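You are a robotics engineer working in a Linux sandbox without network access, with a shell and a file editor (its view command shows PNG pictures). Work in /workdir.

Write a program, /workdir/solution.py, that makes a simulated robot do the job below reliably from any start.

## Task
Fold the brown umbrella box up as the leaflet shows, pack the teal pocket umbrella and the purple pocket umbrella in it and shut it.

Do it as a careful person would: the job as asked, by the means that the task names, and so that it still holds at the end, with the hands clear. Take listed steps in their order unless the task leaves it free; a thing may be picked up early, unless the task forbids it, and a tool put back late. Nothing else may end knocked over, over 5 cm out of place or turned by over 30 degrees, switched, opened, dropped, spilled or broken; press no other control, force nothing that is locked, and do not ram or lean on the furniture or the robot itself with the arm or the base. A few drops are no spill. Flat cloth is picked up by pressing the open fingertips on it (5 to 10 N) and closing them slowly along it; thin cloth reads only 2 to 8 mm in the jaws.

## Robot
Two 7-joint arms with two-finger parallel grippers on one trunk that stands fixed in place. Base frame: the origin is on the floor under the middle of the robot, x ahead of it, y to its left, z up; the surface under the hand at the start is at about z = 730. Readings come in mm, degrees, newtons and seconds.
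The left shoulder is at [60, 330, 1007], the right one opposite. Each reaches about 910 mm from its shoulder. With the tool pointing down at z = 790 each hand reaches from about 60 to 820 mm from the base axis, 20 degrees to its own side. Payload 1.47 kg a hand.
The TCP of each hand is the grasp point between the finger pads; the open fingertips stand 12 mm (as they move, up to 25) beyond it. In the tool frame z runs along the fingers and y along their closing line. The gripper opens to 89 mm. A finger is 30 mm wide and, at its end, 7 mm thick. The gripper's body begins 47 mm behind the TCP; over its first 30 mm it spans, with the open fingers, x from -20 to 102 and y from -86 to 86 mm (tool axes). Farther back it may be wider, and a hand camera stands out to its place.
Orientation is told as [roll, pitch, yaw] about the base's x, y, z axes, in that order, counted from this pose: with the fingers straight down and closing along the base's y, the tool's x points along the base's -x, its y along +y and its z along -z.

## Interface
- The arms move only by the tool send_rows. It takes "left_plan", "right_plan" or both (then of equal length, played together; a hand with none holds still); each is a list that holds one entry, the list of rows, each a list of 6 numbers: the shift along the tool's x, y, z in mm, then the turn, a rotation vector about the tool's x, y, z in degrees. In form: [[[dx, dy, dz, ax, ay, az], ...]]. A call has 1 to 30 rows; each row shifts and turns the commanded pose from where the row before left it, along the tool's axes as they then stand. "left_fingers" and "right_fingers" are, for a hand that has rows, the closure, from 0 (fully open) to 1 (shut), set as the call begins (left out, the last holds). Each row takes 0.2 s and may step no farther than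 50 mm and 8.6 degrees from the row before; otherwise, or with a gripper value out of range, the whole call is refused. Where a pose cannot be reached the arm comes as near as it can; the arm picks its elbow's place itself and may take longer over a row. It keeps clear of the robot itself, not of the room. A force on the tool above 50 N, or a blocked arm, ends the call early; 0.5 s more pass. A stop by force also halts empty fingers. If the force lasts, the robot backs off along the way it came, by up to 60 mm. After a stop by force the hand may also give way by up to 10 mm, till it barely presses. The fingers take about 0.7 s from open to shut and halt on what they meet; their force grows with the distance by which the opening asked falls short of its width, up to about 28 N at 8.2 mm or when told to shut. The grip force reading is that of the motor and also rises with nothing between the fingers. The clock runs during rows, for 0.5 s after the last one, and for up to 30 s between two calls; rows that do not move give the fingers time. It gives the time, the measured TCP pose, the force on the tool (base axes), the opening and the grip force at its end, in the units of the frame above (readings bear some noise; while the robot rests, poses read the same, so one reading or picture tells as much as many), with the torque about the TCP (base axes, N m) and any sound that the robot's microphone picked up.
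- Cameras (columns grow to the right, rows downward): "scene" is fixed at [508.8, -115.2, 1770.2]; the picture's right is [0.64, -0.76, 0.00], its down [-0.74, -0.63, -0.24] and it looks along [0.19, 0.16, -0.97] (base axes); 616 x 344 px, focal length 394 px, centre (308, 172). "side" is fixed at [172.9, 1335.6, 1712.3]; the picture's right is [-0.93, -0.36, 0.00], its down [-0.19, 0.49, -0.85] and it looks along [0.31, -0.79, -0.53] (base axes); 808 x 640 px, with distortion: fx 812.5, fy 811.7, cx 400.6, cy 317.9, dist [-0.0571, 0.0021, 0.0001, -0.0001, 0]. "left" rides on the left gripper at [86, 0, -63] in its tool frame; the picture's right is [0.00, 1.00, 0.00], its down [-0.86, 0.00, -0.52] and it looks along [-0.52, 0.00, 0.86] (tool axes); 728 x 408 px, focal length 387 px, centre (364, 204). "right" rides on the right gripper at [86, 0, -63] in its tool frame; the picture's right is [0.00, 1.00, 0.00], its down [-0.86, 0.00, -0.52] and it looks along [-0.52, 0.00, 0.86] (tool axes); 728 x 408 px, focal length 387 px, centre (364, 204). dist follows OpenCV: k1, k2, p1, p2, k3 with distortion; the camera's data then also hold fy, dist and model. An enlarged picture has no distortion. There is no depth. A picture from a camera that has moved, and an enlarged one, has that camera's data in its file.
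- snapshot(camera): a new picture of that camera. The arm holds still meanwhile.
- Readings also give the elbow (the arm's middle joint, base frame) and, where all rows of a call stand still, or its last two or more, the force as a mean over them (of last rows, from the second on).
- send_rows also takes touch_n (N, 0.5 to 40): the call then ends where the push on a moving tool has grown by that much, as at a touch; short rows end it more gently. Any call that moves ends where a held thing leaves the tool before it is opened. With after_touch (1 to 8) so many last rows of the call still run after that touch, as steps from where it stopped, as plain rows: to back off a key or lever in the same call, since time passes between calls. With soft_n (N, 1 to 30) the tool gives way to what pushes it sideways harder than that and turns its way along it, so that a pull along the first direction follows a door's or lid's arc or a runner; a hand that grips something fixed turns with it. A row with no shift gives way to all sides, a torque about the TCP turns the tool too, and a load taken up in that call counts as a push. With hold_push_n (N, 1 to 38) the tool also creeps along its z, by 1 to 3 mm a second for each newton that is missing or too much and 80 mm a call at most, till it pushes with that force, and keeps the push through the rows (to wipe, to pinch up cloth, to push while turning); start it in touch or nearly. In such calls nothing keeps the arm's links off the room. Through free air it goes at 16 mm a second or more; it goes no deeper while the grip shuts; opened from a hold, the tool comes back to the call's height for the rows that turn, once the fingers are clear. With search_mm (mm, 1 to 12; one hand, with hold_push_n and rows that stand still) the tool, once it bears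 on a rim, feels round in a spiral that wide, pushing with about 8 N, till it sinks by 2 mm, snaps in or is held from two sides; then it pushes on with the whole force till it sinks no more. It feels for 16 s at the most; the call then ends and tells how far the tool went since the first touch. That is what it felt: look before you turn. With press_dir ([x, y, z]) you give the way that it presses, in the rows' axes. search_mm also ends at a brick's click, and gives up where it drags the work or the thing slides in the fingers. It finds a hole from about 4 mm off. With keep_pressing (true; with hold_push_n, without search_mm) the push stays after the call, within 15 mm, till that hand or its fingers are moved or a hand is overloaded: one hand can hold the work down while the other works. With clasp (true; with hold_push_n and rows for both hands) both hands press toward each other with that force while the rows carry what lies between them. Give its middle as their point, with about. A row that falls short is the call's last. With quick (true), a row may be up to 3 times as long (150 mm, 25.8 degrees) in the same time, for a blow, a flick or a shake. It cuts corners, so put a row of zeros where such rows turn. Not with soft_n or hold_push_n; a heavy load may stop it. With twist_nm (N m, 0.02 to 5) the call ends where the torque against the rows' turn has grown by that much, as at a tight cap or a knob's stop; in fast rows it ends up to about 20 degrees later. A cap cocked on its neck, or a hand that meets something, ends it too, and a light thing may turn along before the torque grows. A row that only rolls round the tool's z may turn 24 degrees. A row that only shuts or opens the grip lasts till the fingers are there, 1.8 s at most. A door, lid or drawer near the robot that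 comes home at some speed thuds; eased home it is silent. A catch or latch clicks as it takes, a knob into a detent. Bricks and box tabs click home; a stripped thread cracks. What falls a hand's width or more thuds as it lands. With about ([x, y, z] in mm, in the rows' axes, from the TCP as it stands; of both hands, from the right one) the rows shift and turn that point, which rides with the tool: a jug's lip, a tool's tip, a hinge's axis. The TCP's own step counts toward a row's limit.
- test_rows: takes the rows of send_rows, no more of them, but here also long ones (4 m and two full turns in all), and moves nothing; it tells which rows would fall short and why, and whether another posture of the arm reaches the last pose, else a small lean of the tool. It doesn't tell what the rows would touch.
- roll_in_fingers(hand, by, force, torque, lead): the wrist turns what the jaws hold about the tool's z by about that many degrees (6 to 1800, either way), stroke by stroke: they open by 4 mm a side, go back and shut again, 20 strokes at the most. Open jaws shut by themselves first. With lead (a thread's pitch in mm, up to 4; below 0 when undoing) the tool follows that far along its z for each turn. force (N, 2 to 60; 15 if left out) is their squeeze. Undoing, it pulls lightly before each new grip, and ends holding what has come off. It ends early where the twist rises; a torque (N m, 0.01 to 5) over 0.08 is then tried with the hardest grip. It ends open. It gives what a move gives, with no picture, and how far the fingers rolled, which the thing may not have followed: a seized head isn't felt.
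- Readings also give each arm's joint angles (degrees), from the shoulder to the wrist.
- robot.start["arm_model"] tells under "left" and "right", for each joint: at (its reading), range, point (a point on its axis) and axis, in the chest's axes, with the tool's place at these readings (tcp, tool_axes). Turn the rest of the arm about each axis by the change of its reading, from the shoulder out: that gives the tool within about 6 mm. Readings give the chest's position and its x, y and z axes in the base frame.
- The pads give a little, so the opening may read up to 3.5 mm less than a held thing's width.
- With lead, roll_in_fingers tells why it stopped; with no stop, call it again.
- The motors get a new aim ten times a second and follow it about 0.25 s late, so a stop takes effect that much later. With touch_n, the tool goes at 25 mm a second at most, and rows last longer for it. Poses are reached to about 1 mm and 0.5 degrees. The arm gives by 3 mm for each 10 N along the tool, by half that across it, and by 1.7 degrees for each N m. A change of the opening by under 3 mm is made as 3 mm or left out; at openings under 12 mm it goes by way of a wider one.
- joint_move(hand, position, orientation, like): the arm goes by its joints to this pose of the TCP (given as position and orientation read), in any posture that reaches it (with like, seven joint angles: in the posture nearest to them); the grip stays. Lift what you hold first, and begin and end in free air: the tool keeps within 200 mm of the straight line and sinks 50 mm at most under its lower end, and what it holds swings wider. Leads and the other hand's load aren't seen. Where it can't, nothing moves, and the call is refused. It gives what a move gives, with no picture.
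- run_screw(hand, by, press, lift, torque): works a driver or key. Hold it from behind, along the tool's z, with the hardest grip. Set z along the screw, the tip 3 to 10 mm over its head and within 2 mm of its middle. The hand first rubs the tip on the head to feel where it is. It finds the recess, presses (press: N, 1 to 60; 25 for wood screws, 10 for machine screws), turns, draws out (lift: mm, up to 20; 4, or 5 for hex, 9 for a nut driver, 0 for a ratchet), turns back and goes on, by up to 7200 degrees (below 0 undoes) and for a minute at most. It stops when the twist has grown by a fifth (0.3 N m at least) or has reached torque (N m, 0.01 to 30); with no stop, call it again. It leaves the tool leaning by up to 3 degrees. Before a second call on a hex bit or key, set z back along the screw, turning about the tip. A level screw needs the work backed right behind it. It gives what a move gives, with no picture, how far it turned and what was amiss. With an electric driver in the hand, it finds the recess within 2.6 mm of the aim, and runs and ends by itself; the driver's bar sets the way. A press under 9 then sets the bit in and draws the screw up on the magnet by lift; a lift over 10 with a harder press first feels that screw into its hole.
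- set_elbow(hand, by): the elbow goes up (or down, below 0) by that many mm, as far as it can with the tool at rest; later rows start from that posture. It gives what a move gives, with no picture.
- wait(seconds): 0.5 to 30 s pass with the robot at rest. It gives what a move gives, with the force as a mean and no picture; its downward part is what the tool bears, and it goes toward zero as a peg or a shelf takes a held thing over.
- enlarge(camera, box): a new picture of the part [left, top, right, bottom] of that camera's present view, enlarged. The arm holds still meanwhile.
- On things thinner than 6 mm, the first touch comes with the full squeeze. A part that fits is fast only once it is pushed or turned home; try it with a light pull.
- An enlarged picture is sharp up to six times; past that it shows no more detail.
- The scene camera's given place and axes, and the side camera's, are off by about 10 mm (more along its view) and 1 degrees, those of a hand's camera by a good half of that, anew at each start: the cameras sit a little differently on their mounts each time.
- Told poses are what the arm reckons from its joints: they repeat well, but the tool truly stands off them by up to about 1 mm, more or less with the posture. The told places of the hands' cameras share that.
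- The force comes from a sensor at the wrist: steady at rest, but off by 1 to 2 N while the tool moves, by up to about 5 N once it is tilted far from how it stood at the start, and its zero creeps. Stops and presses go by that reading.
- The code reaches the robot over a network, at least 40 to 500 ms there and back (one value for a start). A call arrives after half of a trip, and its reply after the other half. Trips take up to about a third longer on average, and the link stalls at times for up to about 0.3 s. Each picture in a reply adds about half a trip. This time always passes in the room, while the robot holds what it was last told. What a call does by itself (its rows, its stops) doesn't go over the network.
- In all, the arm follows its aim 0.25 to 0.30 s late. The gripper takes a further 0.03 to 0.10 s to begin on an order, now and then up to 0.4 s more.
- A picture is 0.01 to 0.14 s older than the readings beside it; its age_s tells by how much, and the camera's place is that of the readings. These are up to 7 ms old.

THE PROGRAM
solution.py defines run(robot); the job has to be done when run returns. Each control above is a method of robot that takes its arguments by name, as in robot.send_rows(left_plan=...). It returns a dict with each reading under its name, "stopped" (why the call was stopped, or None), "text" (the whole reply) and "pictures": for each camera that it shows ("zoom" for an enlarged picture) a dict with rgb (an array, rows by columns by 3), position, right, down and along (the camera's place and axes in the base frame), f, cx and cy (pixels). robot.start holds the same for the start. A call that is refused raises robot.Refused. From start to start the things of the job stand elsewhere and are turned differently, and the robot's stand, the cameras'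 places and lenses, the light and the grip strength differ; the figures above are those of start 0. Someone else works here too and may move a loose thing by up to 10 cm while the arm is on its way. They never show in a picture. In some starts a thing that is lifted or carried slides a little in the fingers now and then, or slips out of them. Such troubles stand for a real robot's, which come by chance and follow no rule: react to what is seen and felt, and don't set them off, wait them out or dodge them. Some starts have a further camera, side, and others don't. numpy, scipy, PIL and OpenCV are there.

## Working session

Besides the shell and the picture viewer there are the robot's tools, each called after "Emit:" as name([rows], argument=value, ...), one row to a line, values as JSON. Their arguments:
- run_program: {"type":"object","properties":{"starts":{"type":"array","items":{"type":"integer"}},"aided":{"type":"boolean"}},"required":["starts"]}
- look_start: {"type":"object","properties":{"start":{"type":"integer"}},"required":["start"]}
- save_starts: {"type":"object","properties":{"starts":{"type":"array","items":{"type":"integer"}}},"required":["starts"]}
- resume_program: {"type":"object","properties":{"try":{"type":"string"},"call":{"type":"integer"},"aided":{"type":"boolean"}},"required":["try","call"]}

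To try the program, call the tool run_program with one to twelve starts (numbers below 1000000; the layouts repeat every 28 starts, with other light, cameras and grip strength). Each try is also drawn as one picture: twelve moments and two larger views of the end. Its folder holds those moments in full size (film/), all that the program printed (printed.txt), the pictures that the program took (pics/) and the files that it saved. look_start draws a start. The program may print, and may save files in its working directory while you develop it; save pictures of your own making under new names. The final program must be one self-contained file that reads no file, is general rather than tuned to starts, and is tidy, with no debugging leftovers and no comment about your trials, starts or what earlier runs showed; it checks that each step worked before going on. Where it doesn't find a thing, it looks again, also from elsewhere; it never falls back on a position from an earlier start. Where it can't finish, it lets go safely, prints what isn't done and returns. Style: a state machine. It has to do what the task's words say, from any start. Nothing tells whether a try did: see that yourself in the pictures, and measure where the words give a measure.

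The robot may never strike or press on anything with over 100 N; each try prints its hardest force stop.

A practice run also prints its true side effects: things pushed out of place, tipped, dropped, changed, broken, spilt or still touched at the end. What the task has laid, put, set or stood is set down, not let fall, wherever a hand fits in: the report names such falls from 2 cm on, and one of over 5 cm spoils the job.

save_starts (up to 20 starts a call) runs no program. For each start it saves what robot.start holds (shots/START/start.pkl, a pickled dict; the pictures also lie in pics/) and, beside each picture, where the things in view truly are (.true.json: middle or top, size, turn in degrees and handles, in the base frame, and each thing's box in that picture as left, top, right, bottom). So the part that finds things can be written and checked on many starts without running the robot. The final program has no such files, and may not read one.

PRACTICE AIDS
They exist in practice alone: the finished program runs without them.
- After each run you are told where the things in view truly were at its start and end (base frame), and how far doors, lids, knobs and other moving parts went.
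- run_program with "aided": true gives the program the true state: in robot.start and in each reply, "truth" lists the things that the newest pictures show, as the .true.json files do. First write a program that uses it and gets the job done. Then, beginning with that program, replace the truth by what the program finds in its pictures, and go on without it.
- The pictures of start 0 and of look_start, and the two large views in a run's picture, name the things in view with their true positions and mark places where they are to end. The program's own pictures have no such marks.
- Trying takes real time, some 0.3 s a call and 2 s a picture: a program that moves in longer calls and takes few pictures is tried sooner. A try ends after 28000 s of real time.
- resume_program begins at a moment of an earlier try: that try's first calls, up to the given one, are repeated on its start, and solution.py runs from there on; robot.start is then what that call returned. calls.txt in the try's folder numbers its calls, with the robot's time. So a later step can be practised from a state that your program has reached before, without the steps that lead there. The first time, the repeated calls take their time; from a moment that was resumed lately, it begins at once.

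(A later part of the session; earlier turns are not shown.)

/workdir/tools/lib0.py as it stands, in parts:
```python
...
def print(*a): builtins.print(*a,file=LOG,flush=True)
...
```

```bash
cd /workdir && sed -n 900,1400p solution.py
```

```text
        arms.grip(hand, 0, 4)
        arms.move(hand, self.at(-62, 40 * s, 35, 270 * s), step=4, touch_n=20)
        arms.move(hand, [self.at(-62, 40 * s, 65, 270 * s), self.at(-62, 70 * s, 90, 270 * s)])

    def lift_lid(self, hand):
        """Tip the lid up by its flap, far enough for a finger to get under it afterwards."""
        arms, flap = self.arms, self.folds['flap']

        def pose(angle, along=17):
            u, z = (FLAP_U - WALL_U) * heading(angle) + along * heading(angle + flap)
            return self.at(WALL_U + u, 0, MID + z, 90 * SIGN[hand], (90 - flap - angle, 0))

        arms.move(hand, [pose(0, 110), pose(0, 50)], 30)
        self.descend(hand, pose(0))
        if not 1 < arms.grip(hand, 0) < 6:
            raise Trouble('the flap is not between the fingers')
        arms.move(hand, [pose(a) for a in range(5, 41, 5)], step=13)
        arms.wait(3)
        arms.move(hand, [pose(a) for a in (35, 30, 25, 20)], step=20)
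        arms.grip(hand, 30, 2)
        arms.move(hand, pose(20, 60))

    def against_lid(self, hand, u, z, lean=0):
        return self.at(u, 0, z, 180 * SIGN[hand], (lean, 0), CORNER)

    def on_lid(self, hand, lid, radius=95, wall=90, lean=0):
        """The pose that bears on the lid's outside, at given folds of lid and back wall."""
        u, z = 43.1 * heading(wall) + radius * heading(wall + lid) + MID * heading(wall + lid - 90)
        return self.against_lid(hand, WALL_U + u, MID + z, lean)

    def crank(self, hand, angles):
        """Poses that push back wall and lid up as one, by the lid's far edge."""
        return [self.against_lid(hand, WALL_U - 1 + heading(a) @ (167.3, MID), 167.3 * heading(a)[1] - 20)
                for a in angles]

    def raise_back(self, hand):
        """Crease the back wall by swinging the lid up and a little over."""
        arms = self.arms
        arms.move(hand, [self.against_lid(hand, u, z) for u, z in ((262, 130), (260, 40))], 0)
        self.descend(hand, self.against_lid(hand, 258, 12))
        arms.move(hand, self.crank(hand, (12, 16, *range(20, 91, 5))) + [self.against_lid(hand, 35, 145)] * 2, step=17)
        arms.wait(4)
        away = (70, 147), (120, 150), (170, 165), (200, 195)
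        arms.move(hand, [self.against_lid(hand, u, z) for u, z in away], step=25)

    def guiding(self, u, z):
        return self.at(u, 0, z, -360 * self.lid_side, (-25, 0), CORNER)

    def feel_front(self, guide):
        """Take the box's place from the finger that its front wall rests against."""
        self.box = self.box + np.r_[(self.where(guide, CORNER)[0] + WALL_U + MID) * heading(self.box[3]), 0, 0]

    def lower_lid(self, hand, guide, slope):
        """Bring the back wall upright and the lid down till its wings are inside, the guide backing the front wall.

        A lid that stands steep already is pushed near its crease, or its wings would come down behind the ears.
        """
        arms, lid = self.arms, slope - 50
        if slope < 75:
            behind = [self.against_lid(hand, 245, 170), self.against_lid(hand, 225, 70)]
            path = self.crank(hand, range(35, 91, 5)) + [self.on_lid(hand, angle) for angle in range(10, 61, 10)]
        elif slope < 140:
            behind = [self.against_lid(hand, 200, 190), self.against_lid(hand, 135, 70, 22)]
            path = [self.on_lid(hand, lid + (wall - 50) / 4, 25, wall, 22) for wall in (45, 60, 75, 96)]
            path.append(self.on_lid(hand, lid / 2 + 38, 55, 94, 12))
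        else:
            behind, path = [self.against_lid(hand, 60, 190), self.on_lid(hand, 45)], []
        arms.move_both({hand: behind, guide: [self.guiding(-105, 110), self.guiding(-86, 60)]}, dict.fromkeys(HANDS, 0))
        self.descend(guide, self.guiding(-77, 34))
        arms.move(guide, [self.guiding(-65, 34)] * 3, step=4)
        self.feel_front(guide)
        if arms.move(hand, path + [self.on_lid(hand, 68)] * 2, step=16, touch_n=14):
            raise Trouble('the wings did not go in')
        self.feel_front(guide)

    def tuck_flap(self, hand, guide):
        """Bend the flap in till its edge is past the wall's top, and lower the lid so that it goes down inside."""
        arms, crease = self.arms, (WALL_U, 44.4) + 123 * heading(157)
        sweep = [crease + 28 * heading(157 + flap) + MID * heading(67 + flap) for flap in (45, 60, 75, 90)]
        arms.move(guide, [self.guiding(*spot) for spot in ((-85, 38), (-85, 81), *sweep)], step=8)
        for goal in ((-52.5, 65), (-50, 65), (-47.5, 65)):
            aim = np.array(goal)
            for _ in range(3):
                arms.move(guide, [self.guiding(*aim)] * 3, step=5)
                aim = goal + np.clip(aim - self.where(guide, CORNER)[::2], -8, 8)
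            arms.move_both({hand: [self.on_lid(hand, angle) for angle in (71, 74, 78, 78, 78)],
                            guide: [self.guiding(*aim - (0, drop)) for drop in (3, 6, 9, 9, 9)]}, step=4)
            if arms.force(hand)[2] < 10:
                return
            arms.move(hand, [self.on_lid(hand, 68)] * 3, step=6)
        raise Trouble('the flap did not go in')

    def withdraw(self, guide):
        """Take the guide away from the front wall before it rises, or it would bend the flap back."""
        z = self.where(guide, CORNER)[2]
        if z < 100:
            self.arms.move(guide, [self.guiding(-80, z + 6), self.guiding(-115, z + 18)], step=15)

    def press_lid(self, hand):
        arms = self.arms
        arms.move(hand, [self.on_lid(hand, angle) for angle in (83, 87, 91, 91)], step=4, touch_n=12)
        arms.wait(5)
        arms.move(hand, shifted(arms.aim[hand], UP * 10), step=3)
        arms.lift(hand, 100)
        arms.wait(10)

    def grasp(self, colour):
        """Take an umbrella by its middle; returns the hand that holds it."""
        arms = self.arms
        place = self.find_umbrella(colour)
        hand = self.hand_for(place)
        pose = upright(place[:3] + UP * (10 + tip_length(46)), 180 * SIGN[hand] + wrapped(place[3], 180))
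        gap = 53 if (np.abs(within(place[:3], self.box)[:2]) < (WALL_U + 55, SIDE_V + 55)).all() else 70
        arms.move(hand, [shifted(pose, UP * z) for z in (150, 45)], gap)
        arms.move(hand, pose, step=5, touch_n=4)
        if self.where(hand)[2] > 23:
            raise Trouble(f'the fingers did not get down beside the {colour} umbrella')
        if not 41 < arms.grip(hand, 0, 4) < 50:
            arms.grip(hand, gap)
            raise Trouble(f'the {colour} umbrella is not between the fingers')
        self.load = hand, pose
        return hand

    def still_holding(self):
        if not 41 < self.arms.gap(self.load[0]) < 50:
            self.load = None
            raise Trouble('an umbrella slipped from the fingers')

    def load_middle(self, colour):
        """The middle of the load's underside, which may have slid along in the fingers, in the tool's frame."""
        hand, grasped = self.load
        pose = self.arms.pose(hand)
        unmoved = np.r_[pose[:3] - UP * (10 + tip_length(46)), self.umbrellas[colour][3] + pose[5] - grasped[5]]
        score, place = match_umbrella(self.view(hand), colour, unmoved)
        return ((place if score > 0.2 else unmoved)[:3] - pose[:3]) @ tool_axes(pose)

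    def carry(self, end, height=None):
        """Take the load across to above a pose, by default just clear of the box on that hand's side."""
        arms, hand = self.arms, self.load[0]
        if height is None:
            height = np.vstack(box_solids(self.folds))[:, 2].max() + 30 if SIGN[hand] == self.lid_side else 76
        path = [np.r_[pose[:2], self.box[2] + height + tip_length(46), pose[3:]] for pose in (arms.aim[hand], end, end)]
        arms.move_both({hand: path, OTHER[hand]: self.aside(OTHER[hand], end)}, step=35)
        self.still_holding()

    def set_down(self, pose):
        """Lower the load toward a pose till it rests, and open just enough to leave it."""
        arms, hand = self.arms, self.load[0]
        arms.move(hand, pose, step=4, touch_n=4)
        self.still_holding()
        self.load = None
        arms.grip(hand, arms.gap(hand) + 5)
        arms.move(hand, shifted(arms.aim[hand], UP * 45), step=15)
        arms.lift(hand, 130)

    def get_clear(self):
        """After trouble: put a load back where it was taken, and raise both hands."""
        self.arms.adopt(*HANDS)
        for _ in range(3):
            try:
                if self.load:
                    self.still_holding()
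                    self.carry(self.load[1])
                    self.set_down(shifted(self.load[1], UP * -8))
                for hand in sorted(HANDS, key=self.arms.gap):
                    self.let_go(hand)
                return
            except (Trouble, self.robot.Refused):
                self.arms.adopt(*HANDS)
# A crease springs back to about 0.6 of the angle it was held at, so panels are folded over.
WING_OVER, FLAP_OVER = 145, 115
# The least angles at which panels count as folded.
STANDING, EAR_IN, FRONT_UP, WING_UP, FLAP_UP = 55, 62, 47, 76, 50


class Job(Handling):
    """The state machine. After every step, inspect sees what has come of it and names the next state."""

    def __init__(self, robot):
        super().__init__(robot)
        self.places = {}
        self.step, self.part, self.goal, self.zones = 'survey', None, None, []

    def survey(self):
        arms, start = self.arms, self.robot.start['pictures']
        first = [View(start[camera], self.mounts[camera]) for camera in self.mounts]
        self.box = search_box(first, {}, WORK_AREA, 250, 90)
        x, y, z = self.box[:3]
        arms.square_up()
        views = {hand: [] for hand in HANDS}
        for dx, dy, height, yaw in ((-90, 160, 270, 5), (50, 200, 250, 180), (40, 140, 260, 270), (20, 120, 150, 270)):
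            poses = {hand: [upright((x + dx, y + s * dy, z + height), s * yaw)] * 2 for hand, s in SIGN.items()}
            arms.move_both(poses, dict.fromkeys(HANDS, OPEN))
            for hand in HANDS:
                views[hand].append(self.view(hand))
        every = views['left'] + views['right']
        self.box, mounts, sure = calibrate(views, search_box(every, {}, self.box, 150, 45))
        if not sure:
            raise Trouble('the blank was not seen clearly')
        for hand in HANDS:
            self.mounts[hand][:] = mounts[hand]
        self.edge = find_table_edge(every, self.box[2])
        if self.edge is None:
            raise Trouble('the edge of the table was not found')
        for colour in UMBRELLAS:
            places = [find_umbrella(view, colour, self.box[2]) for view in every]
            seen = [place for place in places if place is not None]
            self.umbrellas[colour] = seen[0] if seen else self.find_umbrella(colour)
        return 'inspect'

    def next_step(self):
        """The first step of the leaflet that is still to do, and the side or the umbrella that it is about."""
        folds = self.folds

        def lagging(least, *panels):
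            return [hand for hand in HANDS if min(folds[f'{hand} {panel}'] for panel in panels) < least]

        if not is_locked(folds):
            if folds['wall top'] > 30:
                return 'lock' if folds['front wall'] > FRONT_UP else 'prop', 'left'
            if lagging(STANDING, 'side'):
                return 'side', max(lagging(STANDING, 'side'), key=self.ease)
            if lagging(EAR_IN, 'front ear', 'back ear'):
                return 'ears', lagging(EAR_IN, 'front ear', 'back ear')[0]
            return 'front', 'left'
        if self.lid_slope() < 8:
            if lagging(WING_UP, 'wing'):
                return 'wing', lagging(WING_UP, 'wing')[0]
            if folds['flap'] < FLAP_UP:
                return 'flap', None
        if self.lid_slope() < 33:
            return 'back_wall', None
        waiting = [colour for colour in UMBRELLAS if colour not in self.packed]
        if waiting:
            return 'pack', max(waiting, key=lambda colour: within(self.umbrellas[colour][:3], self.box)[0])
        return 'shut' if self.lid_slope() < 172 else 'done', None

    def lid_slope(self):
        return self.folds['back wall'] + self.folds['lid']

    def ease(self, hand):
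        """How well a hand gets at its side of the blank."""
        s = SIGN[hand]
        reach = min(spare_reach(hand, self.at(0, v * s, 0, 273 * s)) for v in (90, 172))
        zone = placed(patch((-45, 45), (0, 186 * s)), self.box)
        return min(reach, 0), min(6, *(clearance([zone], place) for place in self.umbrellas.values())), reach

    def lane(self, width):
        """The place on the table's edge, as central as may be, where a lane runs in between the umbrellas."""
        x, yaw = self.edge

        def merit(place):
            room = min(clearance([placed(patch((0, 420), (-1, 1)), place)], u) for u in self.umbrellas.values())
            return min(room, width / 2), -abs(place[1])

        places = [np.array([x - y * np.tan(np.radians(yaw)), y, self.box[2], yaw]) for y in range(-110, 111, 2)]
        return max(places, key=merit)

    def station(self):
        """Where the box has to be for the step, and the room that the hands need round it.

        It is folded with its front panels over the table's edge, then turned so that a hand reaches round the lid.
        """
        if self.step == 'side' and self.folds[OTHER[self.part] + ' side'] < STANDING:
            return self.box, patch((-45, 45), (0, 186 * SIGN[self.part]))
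        if self.step in ('side', 'ears', 'front', 'prop', 'lock', 'wing'):
            if 'folding' not in self.places:
                lane = self.lane(400)
                self.places['folding'] = np.r_[placed((np.clip(495 - lane[0], 85, 112), 0, 0), lane), lane[3]]
            return self.places['folding'], patch((-120, 225), (-183, 183))
        if 'packing' not in self.places:
            lane = self.lane(440)
            side = 1 if lane[1] >= 0 else -1
            self.places['packing'] = np.r_[placed((118, -112 * side, 0), lane), lane[3] + 90 * side]
        return self.places['packing'], patch((-86, 310), (-60, 60))

    def inspect(self):
        self.find_box()
        self.step, self.part = self.next_step()
        if self.step == 'done':
            return 'done'
        self.goal, room = self.station()
        astray = np.linalg.norm((self.box - self.goal)[:2]) > 30 or abs(self.box[3] - self.goal[3]) > 7
        self.zones = [] if self.step in ('pack', 'shut') else [placed(room, self.goal if astray else self.box)]
        if astray:
            corners = np.vstack(box_solids(self.folds))
            self.zones += [placed(corners, place) for place in self.way(self.box, self.goal, self.pivot())]
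        return 'clear_way' if self.in_the_way() else 'bring' if astray else self.step

    def look_round(self):
        """See where the umbrellas are. One alone counts as packed only where it leaves room for the other."""
        if self.step != 'shut':
            for colour in UMBRELLAS:
                self.find_umbrella(colour)
        if self.step == 'pack':
            self.find_box()
            lying = {colour: within(place[:3], self.box)[0]
                     for colour, place in self.umbrellas.items() if self.lies_well(place)}
            self.packed = {colour for colour, u in lying.items() if len(lying) == 2 or not -19 < u < 33}
        return 'inspect'

    def pivot(self):
        return 100 if is_locked(self.folds) else 50

    def in_the_way(self):
        return [colour for colour in UMBRELLAS
                if self.zones and colour not in self.packed and clearance(self.zones, self.umbrellas[colour]) < 4]

    def clear_way(self):
        """Put an umbrella that lies in the way of the work further out."""
        colour = self.in_the_way()[0]
        self.find_umbrella(colour)
        if colour in self.in_the_way():
            hand = self.grasp(colour)
            goal = np.r_[self.umbrellas[colour][:3], self.edge[1]]
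            while clearance(self.zones, goal) < 25:
                goal[1] += 5 * SIGN[hand]
            end = upright((*goal[:2], self.load[1][2] - 8), 180 * SIGN[hand] + goal[3])
            self.carry(end, 22)
            self.set_down(end)
            self.umbrellas[colour] = goal
        return 'inspect'

    def bring(self):
        """Slide the box to its station by a wall that stands."""
        if is_locked(self.folds):
            hand = 'right' if self.box[3] + self.goal[3] > 0 else 'left'
            self.slide(hand, (-63, 0, 33 if self.packed else 17), 270 * SIGN[hand], self.goal, self.pivot(), (7, 14))
        else:
            hand = max(HANDS, key=lambda h: (self.folds[h + ' side'] > STANDING, self.ease(h)[2]))
            self.slide(hand, (0, 103 * SIGN[hand], 17), 180 * SIGN[hand], self.goal, self.pivot(), (1, 6))
        return 'inspect'

    def side(self):
        hand, s = self.part, SIGN[self.part]
        self.hold(OTHER[hand], 0, -45 * s, (0, -20 * s))
        self.check_box(hand)
        self.expect({hand + ' side': 83, hand + ' front ear': -5, hand + ' back ear': -5})
        self.fold_up(hand, (0, SIDE_V * s), (0, s), 43, 270 * s, 142, 50, 35)
        self.let_go(OTHER[hand])
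        return 'inspect'

    def ears(self):
        hand, s = self.part, SIGN[self.part]
        self.hold(OTHER[hand], 0, -30 * s, (0, -20 * s))
        self.check_box(hand)
        front, back = (self.folds[f'{hand} {ear} ear'] for ear in ('front', 'back'))
        self.expect({hand + ' front ear': 77, hand + ' back ear': 89})
        if front < EAR_IN:
            self.fold_ear(hand, -1, 135)
        if back < EAR_IN:
            self.fold_ear(hand, 1, 157)
        self.true_up_side(hand)
        self.let_go(OTHER[hand])
        return 'inspect'

    def front(self):
        hand = self.part
        self.hold_side(OTHER[hand])
        self.check_box(hand)
        raised = np.clip(self.folds['front wall'] + self.folds['wall top'] / 2, 0, 80)
        self.expect(ROLLED)
        self.roll_front(hand, raised)
        self.let_go(OTHER[hand])
        return 'inspect'

    def prop(self):
        hand = self.part
        self.hold_side(OTHER[hand])
        self.check_box(hand)
        raised = self.folds['front wall']
        self.expect({'front wall': ROLLED['front wall']})
        self.prop_front(hand, raised)
        self.let_go(OTHER[hand])
        return 'inspect'

    def lock(self):
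        hand = self.part
        self.hold_side(OTHER[hand])
        self.check_box(hand)
        self.expect(LOCKED)
        self.lock_front(hand)
        self.let_go(OTHER[hand])
        return 'inspect'

    def wing(self):
        hand, s = self.part, SIGN[self.part]
        self.hold(OTHER[hand], 175, -35 * s, (0, -20 * s))
        self.check_box(hand)
        self.expect({hand + ' wing': 0.6 * WING_OVER})
        self.fold_up(hand, (182, WING_V * s), (0, s), 34, 270 * s, WING_OVER, 40, 26)
        self.let_go(OTHER[hand])
        return 'look_round' if hand == 'right' else 'inspect'

    def roles(self):
        """The hand on the lid's side and the one on the tray's."""
        return HANDS[::self.lid_side]

    def flap(self):
        hand, holder = self.roles()
        self.arms.move(hand, self.at(300, 0, 165, 180 * self.lid_side))
        self.hold(holder, 160, 0, (-20, 0))
        self.check_box(hand)
        self.expect({'flap': 0.6 * FLAP_OVER})
        self.fold_up(hand, (FLAP_U, 0), (1, 0), 34.5, 180 * self.lid_side, FLAP_OVER, 50, 27)
        self.let_go(holder)
        return 'inspect'

    def back_wall(self):
        hand, holder = self.roles()
        self.hold(holder, -20, 0, (-25, 0))
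        self.check_box(hand)
        lying = self.lid_slope() < 8
        self.expect({'back wall': 43, 'lid': 5})
        if lying:
            self.lift_lid(hand)
        self.raise_back(hand)
        self.let_go(holder)
        return 'inspect'

    def pack(self):
        """Lay an umbrella across the tray: the first along the back wall, the second beside it."""
        colour = self.part
        taken = [within(self.umbrellas[other][:3], self.box)[0] for other in self.packed]
        entry, rest, depth = (28, 41, 17) if not taken else (-16, -23, 22) if taken[0] > 0 else (38, 38, 24)
        hand = self.grasp(colour)
        middle = np.array([0, 0, 10 + tip_length(46)])

        def inside(u, z):
            return self.at(u, 0, z, 180 * SIGN[hand] - 90 * self.lid_side, point=middle)

        self.carry(inside(entry, 0))
        self.arms.move(hand, [inside(entry, 60)] * 2, step=35)
        middle = self.load_middle(colour)
        self.arms.move(hand, inside(entry, 58))
        self.descend(hand, inside(entry, depth))
        self.arms.move(hand, [inside(rest, depth)] * 2, step=6)
        self.set_down(inside(rest, -10))
        self.umbrellas[colour] = np.r_[placed((rest, 0, 0), self.box), self.box[3] + 90]
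        return 'look_round'

    def lies_well(self, umbrella):
        """Whether an umbrella lies across the tray and leaves room for the wings at both ends."""
        u, v, _ = within(umbrella[:3], self.box)
        return -45 < u < 50 and abs(v) < 10 and abs(wrapped(umbrella[3] - self.box[3] - 90, 180)) < 8

    def shut(self):
        """One hand brings the lid down; the other backs the front wall and then tucks the flap in behind it."""
        hand, guide = self.roles()
        slope = self.lid_slope()
        self.expect({'back wall': 88, 'lid': 91})
        try:
            self.lower_lid(hand, guide, slope)
            self.tuck_flap(hand, guide)
        finally:
            self.withdraw(guide)
        self.press_lid(hand)
        return 'inspect'

    def undone(self):
        folding = [] if self.step in ('pack', 'shut') else ['folding the box']
        packing = [f'packing the {colour} umbrella' for colour in UMBRELLAS if colour not in self.packed]
        return folding + packing + ['shutting the box']

    def work(self, state='survey'):
        tries = Counter()
        while state != 'done':
            tries[state, self.step, self.part] += 1
            if tries[state, self.step, self.part] > (16 if state in ('inspect', 'look_round') else 6):
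                print(f'Gave up at the step "{self.step}". Not done: {", ".join(self.undone())}.')
                return
            try:
                state = getattr(self, state)()
            except (Trouble, self.robot.Refused) as trouble:
                print(f'{state}: {trouble}')
                self.get_clear()
                state = 'survey' if state == 'survey' else 'look_round'
        print('The box is folded, packed and shut.')


def run(robot):
    Job(robot).work()
```

View /workdir/runs/047_start3005/film.png

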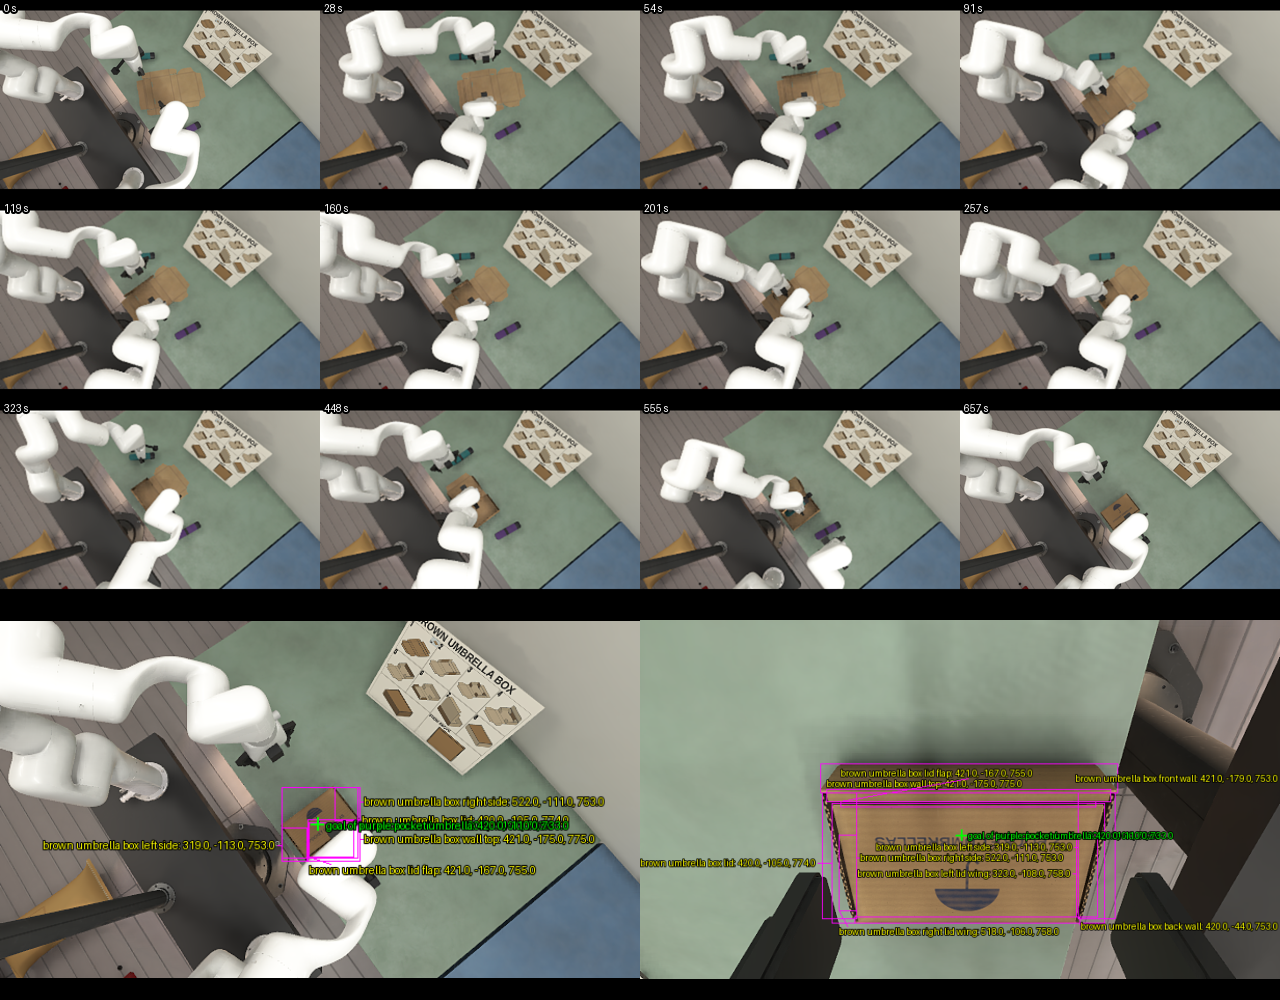

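```bash
cd /workdir && cat dev/build.py && ls src && for f in src/*.py; do echo "== $f"; head -4 $f | cat -A | cut -c1-100; done; grep -n "^# ------" solution.py
```

```text
"""build.py final | dev | resume RUN STATE[:k]"""
import sys,os,pickle,base64,re
src=''.join(open('/workdir/src/'+f).read() for f in sorted(os.listdir('/workdir/src')) if f.endswith('.py'))
compile(src,'solution.py','exec')
if sys.argv[1]!='final':
    resume=None
    if sys.argv[1]=='resume':
        S=pickle.load(open(f'/workdir/runs/{sys.argv[2]}/states.pkl','rb')); name,_,k=sys.argv[3].partition(':')
        n=[n for n in sorted(S) if pickle.loads(S[n])[0]==name][int(k or 0)]; resume=(n,base64.b64encode(S[n]).decode()); print('resume at call',n)
    states=sorted(set(re.findall(r"return '(\w+)'",open('/workdir/src/f_states.py').read()))|set('survey inspect look_round clear_way bring side ears front prop lock wing flap back_wall pack shut'.split())|set(os.environ.get('STATES','').split()))
    extra=open(os.environ['EXTRA']).read() if os.environ.get('EXTRA') else ''
    src+=f'\n_EXTRA = {extra!r}\n_RESUME = {resume!r}\n_STATES = {states!r}\n_TRACED = {os.environ.get("TRACED","").split()!r}\n'+open('/workdir/dev/wrap.py').read()
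compile(src,'solution.py','exec'); open('/workdir/solution.py','w').write(src)
a_head.py
b_model.py
c_vision.py
d_arms.py
e_job.py
f_states.py
== src/a_head.py
"""Fold the umbrella box, pack both umbrellas and shut it.$
$
Box frame: origin under the middle of the base, u toward the lid, v to its left, z up.$
Lengths are in mm, angles in degrees, forces in N.$
== src/b_model.py
# ---------------------------------------------------------------- shapes$
$
CARD = 2.6$
MID = CARD / 2$
== src/c_vision.py
# ---------------------------------------------------------------- seeing$
$
# Colours as (log red/green, log green/blue); the things' are counted from the table's.$
TABLE_COLOUR = np.array([-0.10, 0.12])$
== src/d_arms.py
# ---------------------------------------------------------------- moving$
$
# A pose is [x, y, z, tilt about x, tilt about y, yaw] of the TCP. The yaw isn't wrapped: the left w
# winds from 0 up to about 300, the right one down to about -300.$
== src/e_job.py
# ---------------------------------------------------------------- the job$
$
UMBRELLAS = ('teal', 'purple')$
WORK_AREA = np.array([550.0, 0.0, 730.0, 0.0])  # the middle of the first search: both hands reach t
== src/f_states.py
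# A crease springs back to about 0.6 of the angle it was held at, so panels are folded over.$
WING_OVER, FLAP_OVER = 145, 115$
# The least angles at which panels count as folded.$
STANDING, EAR_IN, FRONT_UP, WING_UP, FLAP_UP = 55, 62, 47, 76, 50$
43:# ---------------------------------------------------------------- shapes
138:# ---------------------------------------------------------------- seeing
413:# ---------------------------------------------------------------- moving
573:# ---------------------------------------------------------------- the job
```

```bash
cd /workdir && cat tools/sheet.py; for s in 3000 3001 3002 3003 3004 3005 3006 3007 3008 3009 3010 3011; do ls runs/047_start$s/pics | tail -2 | tr '\n' ' '; echo; done
```

```text
import sys,glob
from PIL import Image,ImageDraw
cols=int(sys.argv[1]); w=int(sys.argv[2]); fs=sys.argv[3:]
ims=[Image.open(f).convert('RGB') for f in fs]; ims=[m.resize((w,int(m.height*w/m.width)),Image.LANCZOS) for m in ims]
rows=[ims[i:i+cols] for i in range(0,len(ims),cols)]
W=Image.new('RGB',(cols*w,sum(max(m.height for m in r) for r in rows))); y=0; k=0
for r in rows:
    for i,m in enumerate(r):
        W.paste(m,(i*w,y)); ImageDraw.Draw(W).text((i*w+3,y+2),fs[k].split('/')[-1][:-4],fill=(255,0,0)); k+=1
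    y+=max(m.height for m in r)
W.save('view/a.png')
364_right.json 364_right.png 
362_right.json 362_right.png 
363_right.json 363_right.png 
364_right.json 364_right.png 
362_right.json 362_right.png 
377_right.json 377_right.png 
360_right.json 360_right.png 
362_right.json 362_right.png 
360_right.json 360_right.png 
360_right.json 360_right.png 
362_right.json 362_right.png 
363_right.json 363_right.png 
```

```bash
cd /workdir && python3 - <<'E'
p='src/e_job.py'; s=open(p).read().rstrip('\n')+'\n\n\n'; open(p,'w').write(s)
p='src/f_states.py'; s=open(p).read()
s='# ---------------------------------------------------------------- the states\n\n'+s
open(p,'w').write(s)
p='src/e_job.py'; s=open(p).read().replace('# ---------------------------------------------------------------- the job','# ---------------------------------------------------------------- handling'); open(p,'w').write(s)
E
python3 dev/build.py final && diff /tmp/final_v1.py solution.py; md5sum solution.py; cp solution.py /tmp/final_v2.py
python3 - <<'E'
import ast
a=ast.dump(ast.parse(open('/tmp/final_v1.py').read())); b=ast.dump(ast.parse(open('/workdir/solution.py').read())); print('same code:',a==b)
E
fs=""; for s in 3000 3001 3002 3003 3004 3005 3006 3007 3008 3009 3010 3011; do fs="$fs $(ls runs/047_start$s/pics/*_right.png | tail -1)"; done; python3 tools/sheet.py 3 480 $fs
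```

```text
573c573
< # ---------------------------------------------------------------- the job
---
> # ---------------------------------------------------------------- handling
1068a1069,1072
> 
> 
> # ---------------------------------------------------------------- the states
> 
4c17647f670643565bbfa526407f9758  solution.py
same code: True
```

View /workdir/view/a.png

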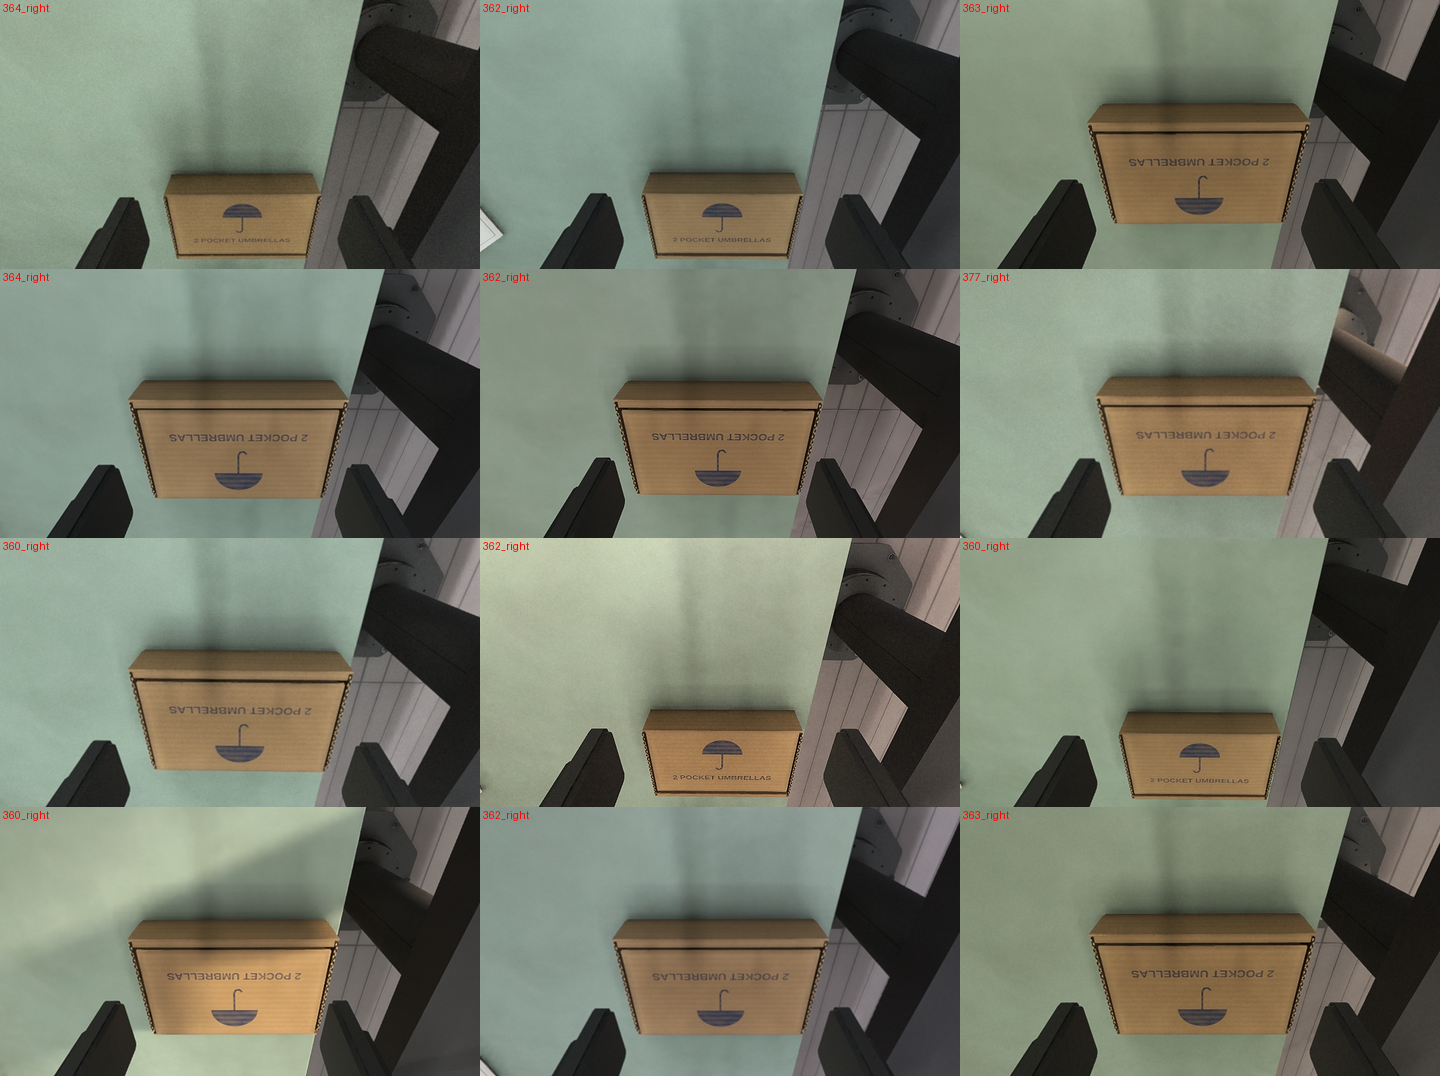

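Emit:
run_program(starts=[3012,3013,3014,3015,3016,3017,3018,3019,3020,3021,3022,3023], aided=false)

```text
start 3012: the program ran to its end; ended at 611 s after 316 calls; force stops 0; side effects: none; picture: runs/048_start3012/film.png
truly, at the start (base frame, mm): brown umbrella box middle [590.0, 1.0, 731.0], turned -82.0 degrees; teal pocket umbrella middle [595.0, 270.0, 744.0], turned -98.0 degrees; brown umbrella box inside top [592.0, 1.0, 733.0], turned -82.0 degrees; purple pocket umbrella middle [587.0, -264.0, 744.0], turned -108.0 degrees; brown umbrella box left front ear middle [483.0, 109.0, 731.0], turned to -0.0 degrees (shut 90.0, open 0.0); brown umbrella box left side middle [572.0, 123.0, 731.0], turned to 0.0 degrees (shut 90.0, open 0.0); brown umbrella box right front ear middle [519.0, -134.0, 731.0], turned to -0.0 degrees (shut 90.0, open 0.0); brown umbrella box left back ear middle [659.0, 135.0, 731.0], turned to 0.0 degrees (shut 90.0, open 0.0); brown umbrella box inner wall middle [454.0, -19.0, 731.0], turned to 0.0 degrees (shut 90.0, open 0.0); brown umbrella box wall top middle [478.0, -16.0, 731.0], turned to -0.0 degrees (shut 90.0, open 0.0); brown umbrella box front wall middle [503.0, -12.0, 731.0], turned to -0.0 degrees (shut 90.0, open 0.0); brown umbrella box right side middle [608.0, -121.0, 731.0], turned to 0.0 degrees (shut 90.0, open 0.0); brown umbrella box left lid wing middle [746.0, 138.0, 731.0], turned to 0.0 degrees (shut 90.0, open 0.0); brown umbrella box back wall middle [677.0, 14.0, 731.0], turned to -0.0 degrees (shut 90.0, open 0.0); brown umbrella box right back ear middle [695.0, -108.0, 731.0], turned to 0.0 degrees (shut 90.0, open 0.0); brown umbrella box lid middle [759.0, 26.0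, 731.0], turned to -0.0 degrees (shut 90.0, open 0.0)
truly, at the end (base frame, mm): brown umbrella box middle [521.0, -110.0, 731.0], turned 0.0 degrees; teal pocket umbrella middle [519.0, -74.0, 747.0], turned -90.0 degrees; brown umbrella box inside top [521.0, -108.0, 733.0], turned 0.0 degrees; purple pocket umbrella middle [519.0, -127.0, 747.0], turned -90.0 degrees; brown umbrella box wall top middle [521.0, -173.0, 775.0], turned to 87.6 degrees (shut 90.0, open 0.0); brown umbrella box front wall middle [521.0, -177.0, 753.0], turned to 89.3 degrees (shut 90.0, open 0.0); brown umbrella box inner wall middle [521.0, -170.0, 754.0], turned to 91.5 degrees (shut 90.0, open 0.0); brown umbrella box lid flap middle [521.0, -165.0, 755.0], turned to 85.4 degrees (shut 90.0, open 0.0); brown umbrella box lid middle [521.0, -103.0, 773.0], turned to 94.1 degrees (shut 90.0, open 0.0); brown umbrella box left front ear middle [447.0, -174.0, 753.0], turned to 89.5 degrees (shut 90.0, open 0.0); brown umbrella box right front ear middle [596.0, -173.0, 753.0], turned to 89.5 degrees (shut 90.0, open 0.0); brown umbrella box left lid wing middle [423.0, -106.0, 757.0], turned to 87.9 degrees (shut 90.0, open 0.0); brown umbrella box right lid wing middle [619.0, -104.0, 757.0], turned to 87.4 degrees (shut 90.0, open 0.0); brown umbrella box left side middle [419.0, -111.0, 753.0], turned to 89.3 degrees (shut 90.0, open 0.0); brown umbrella box right side middle [623.0, -109.0, 753.0], turned to 89.4 degrees (shut 90.0, open 0.0); brown umbrella box back wall middle [520.0, -42.0, 753.0], turned to 87.1 degrees (shut 90.0, open 0.0)
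truly, parts that move: brown umbrella box left front ear turns from 90 (shut) to 0 (open) degrees: -0 at the start, -23.4 to 134.5 on the way, 89.5 at the end; brown umbrella box left side turns from 90 (shut) to 0 (open) degrees: 0 at the start, 0 to 144.4 on the way, 89.3 at the end; brown umbrella box right front ear turns from 90 (shut) to 0 (open) degrees: -0 at the start, -18.9 to 134.1 on the way, 89.5 at the end; brown umbrella box left back ear turns from 90 (shut) to 0 (open) degrees: 0 at the start, -23.4 to 154.1 on the way, 84.7 at the end; brown umbrella box inner wall turns from 90 (shut) to 0 (open) degrees: 0 at the start, 0 to 108.1 on the way, 91.5 at the end; brown umbrella box wall top turns from 90 (shut) to 0 (open) degrees: -0 at the start, -0 to 97.9 on the way, 87.6 at the end; brown umbrella box front wall turns from 90 (shut) to 0 (open) degrees: -0 at the start, -0 to 90.7 on the way, 89.3 at the end; brown umbrella box right side turns from 90 (shut) to 0 (open) degrees: 0 at the start, 0 to 142.7 on the way, 89.4 at the end
The box is folded, packed and shut.

start 3013: the program ran to its end; ended at 607 s after 315 calls; force stops 0; side effects: none; picture: runs/048_start3013/film.png
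truly, at the start (base frame, mm): brown umbrella box middle [522.0, 124.0, 731.0], turned -71.0 degrees; teal pocket umbrella middle [593.0, 397.0, 744.0], turned -128.0 degrees; brown umbrella box inside top [524.0, 124.0, 733.0], turned -71.0 degrees; purple pocket umbrella middle [557.0, -176.0, 744.0], turned -114.0 degrees; brown umbrella box right front ear middle [476.0, -22.0, 731.0], turned to -0.0 degrees (shut 90.0, open 0.0); brown umbrella box right side middle [561.0, 7.0, 731.0], turned to 0.0 degrees (shut 90.0, open 0.0); brown umbrella box wall top middle [415.0, 88.0, 731.0], turned to -0.0 degrees (shut 90.0, open 0.0); brown umbrella box front wall middle [438.0, 95.0, 731.0], turned to -0.0 degrees (shut 90.0, open 0.0); brown umbrella box inner wall middle [392.0, 80.0, 731.0], turned to 0.0 degrees (shut 90.0, open 0.0); brown umbrella box left side middle [483.0, 240.0, 731.0], turned to 0.0 degrees (shut 90.0, open 0.0); brown umbrella box right back ear middle [644.0, 35.0, 731.0], turned to 0.0 degrees (shut 90.0, open 0.0); brown umbrella box left front ear middle [397.0, 211.0, 731.0], turned to -0.0 degrees (shut 90.0, open 0.0); brown umbrella box left back ear middle [566.0, 268.0, 731.0], turned to 0.0 degrees (shut 90.0, open 0.0); brown umbrella box back wall middle [606.0, 152.0, 731.0], turned to -0.0 degrees (shut 90.0, open 0.0); brown umbrella box left lid wing middle [651.0, 286.0, 731.0], turned to 0.0 degrees (shut 90.0, open 0.0); brown umbrella box right lid wing middle [723.0, 72.0, 731.0], turned to 0.0 degrees (shut 90.0, open 0.0)
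truly, at the end (base frame, mm): brown umbrella box middle [472.0, -12.0, 731.0], turned 1.0 degrees; teal pocket umbrella middle [471.0, 25.0, 747.0], turned -90.0 degrees; brown umbrella box inside top [472.0, -10.0, 733.0], turned 1.0 degrees; purple pocket umbrella middle [471.0, -33.0, 747.0], turned -90.0 degrees; brown umbrella box wall top middle [472.0, -75.0, 775.0], turned to 85.5 degrees (shut 90.0, open 0.0); brown umbrella box front wall middle [472.0, -79.0, 753.0], turned to 89.3 degrees (shut 90.0, open 0.0); brown umbrella box inner wall middle [472.0, -71.0, 754.0], turned to 93.5 degrees (shut 90.0, open 0.0); brown umbrella box lid flap middle [472.0, -67.0, 755.0], turned to 85.6 degrees (shut 90.0, open 0.0); brown umbrella box lid middle [471.0, -5.0, 773.0], turned to 93.9 degrees (shut 90.0, open 0.0); brown umbrella box left front ear middle [398.0, -76.0, 753.0], turned to 89.5 degrees (shut 90.0, open 0.0); brown umbrella box right front ear middle [547.0, -74.0, 753.0], turned to 89.5 degrees (shut 90.0, open 0.0); brown umbrella box left lid wing middle [374.0, -8.0, 757.0], turned to 87.4 degrees (shut 90.0, open 0.0); brown umbrella box right lid wing middle [569.0, -6.0, 757.0], turned to 87.4 degrees (shut 90.0, open 0.0); brown umbrella box left side middle [370.0, -13.0, 753.0], turned to 89.3 degrees (shut 90.0, open 0.0); brown umbrella box right side middle [573.0, -11.0, 753.0], turned to 89.4 degrees (shut 90.0, open 0.0); brown umbrella box back wall middle [471.0, 56.0, 753.0], turned to 87.1 degrees (shut 90.0, open 0.0)
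truly, parts that move: brown umbrella box right front ear turns from 90 (shut) to 0 (open) degrees: -0 at the start, -17.3 to 135.3 on the way, 89.5 at the end; brown umbrella box right side turns from 90 (shut) to 0 (open) degrees: 0 at the start, 0 to 142.1 on the way, 89.4 at the end; brown umbrella box wall top turns from 90 (shut) to 0 (open) degrees: -0 at the start, -0 to 97 on the way, 85.5 at the end; brown umbrella box front wall turns from 90 (shut) to 0 (open) degrees: -0 at the start, -0 to 90.6 on the way, 89.3 at the end; brown umbrella box inner wall turns from 90 (shut) to 0 (open) degrees: 0 at the start, 0 to 110.6 on the way, 93.5 at the end; brown umbrella box left side turns from 90 (shut) to 0 (open) degrees: 0 at the start, 0 to 141.5 on the way, 89.3 at the end; brown umbrella box right back ear turns from 90 (shut) to 0 (open) degrees: 0 at the start, -17.3 to 153.3 on the way, 85 at the end; brown umbrella box left front ear turns from 90 (shut) to 0 (open) degrees: -0 at the start, -14.9 to 134.3 on the way, 89.5 at the end
The box is folded, packed and shut.

start 3014: the program ran to its end; ended at 750 s after 316 calls; force stops 0; side effects: none; picture: runs/048_start3014/film.png
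truly, at the start (base frame, mm): brown umbrella box middle [517.0, -101.0, 731.0], turned -115.0 degrees; teal pocket umbrella middle [535.0, 203.0, 744.0], turned -83.0 degrees; brown umbrella box inside top [519.0, -101.0, 733.0], turned -115.0 degrees; purple pocket umbrella middle [488.0, -352.0, 744.0], turned -96.0 degrees; brown umbrella box left front ear middle [487.0, 49.0, 731.0], turned to -0.0 degrees (shut 90.0, open 0.0); brown umbrella box left side middle [569.0, 11.0, 731.0], turned to 0.0 degrees (shut 90.0, open 0.0); brown umbrella box inner wall middle [392.0, -42.0, 731.0], turned to 0.0 degrees (shut 90.0, open 0.0); brown umbrella box wall top middle [414.0, -53.0, 731.0], turned to -0.0 degrees (shut 90.0, open 0.0); brown umbrella box front wall middle [437.0, -63.0, 731.0], turned to -0.0 degrees (shut 90.0, open 0.0); brown umbrella box left back ear middle [648.0, -26.0, 731.0], turned to 0.0 degrees (shut 90.0, open 0.0); brown umbrella box right side middle [465.0, -212.0, 731.0], turned to 0.0 degrees (shut 90.0, open 0.0); brown umbrella box right back ear middle [544.0, -249.0, 731.0], turned to 0.0 degrees (shut 90.0, open 0.0); brown umbrella box right front ear middle [383.0, -174.0, 731.0], turned to -0.0 degrees (shut 90.0, open 0.0); brown umbrella box back wall middle [597.0, -138.0, 731.0], turned to -0.0 degrees (shut 90.0, open 0.0); brown umbrella box right lid wing middle [627.0, -277.0, 731.0], turned to 0.0 degrees (shut 90.0, open 0.0); brown umbrella box left lid wing middle [722.0, -72.0, 731.0], turned to 0.0 degrees (shut 90.0, open 0.0)
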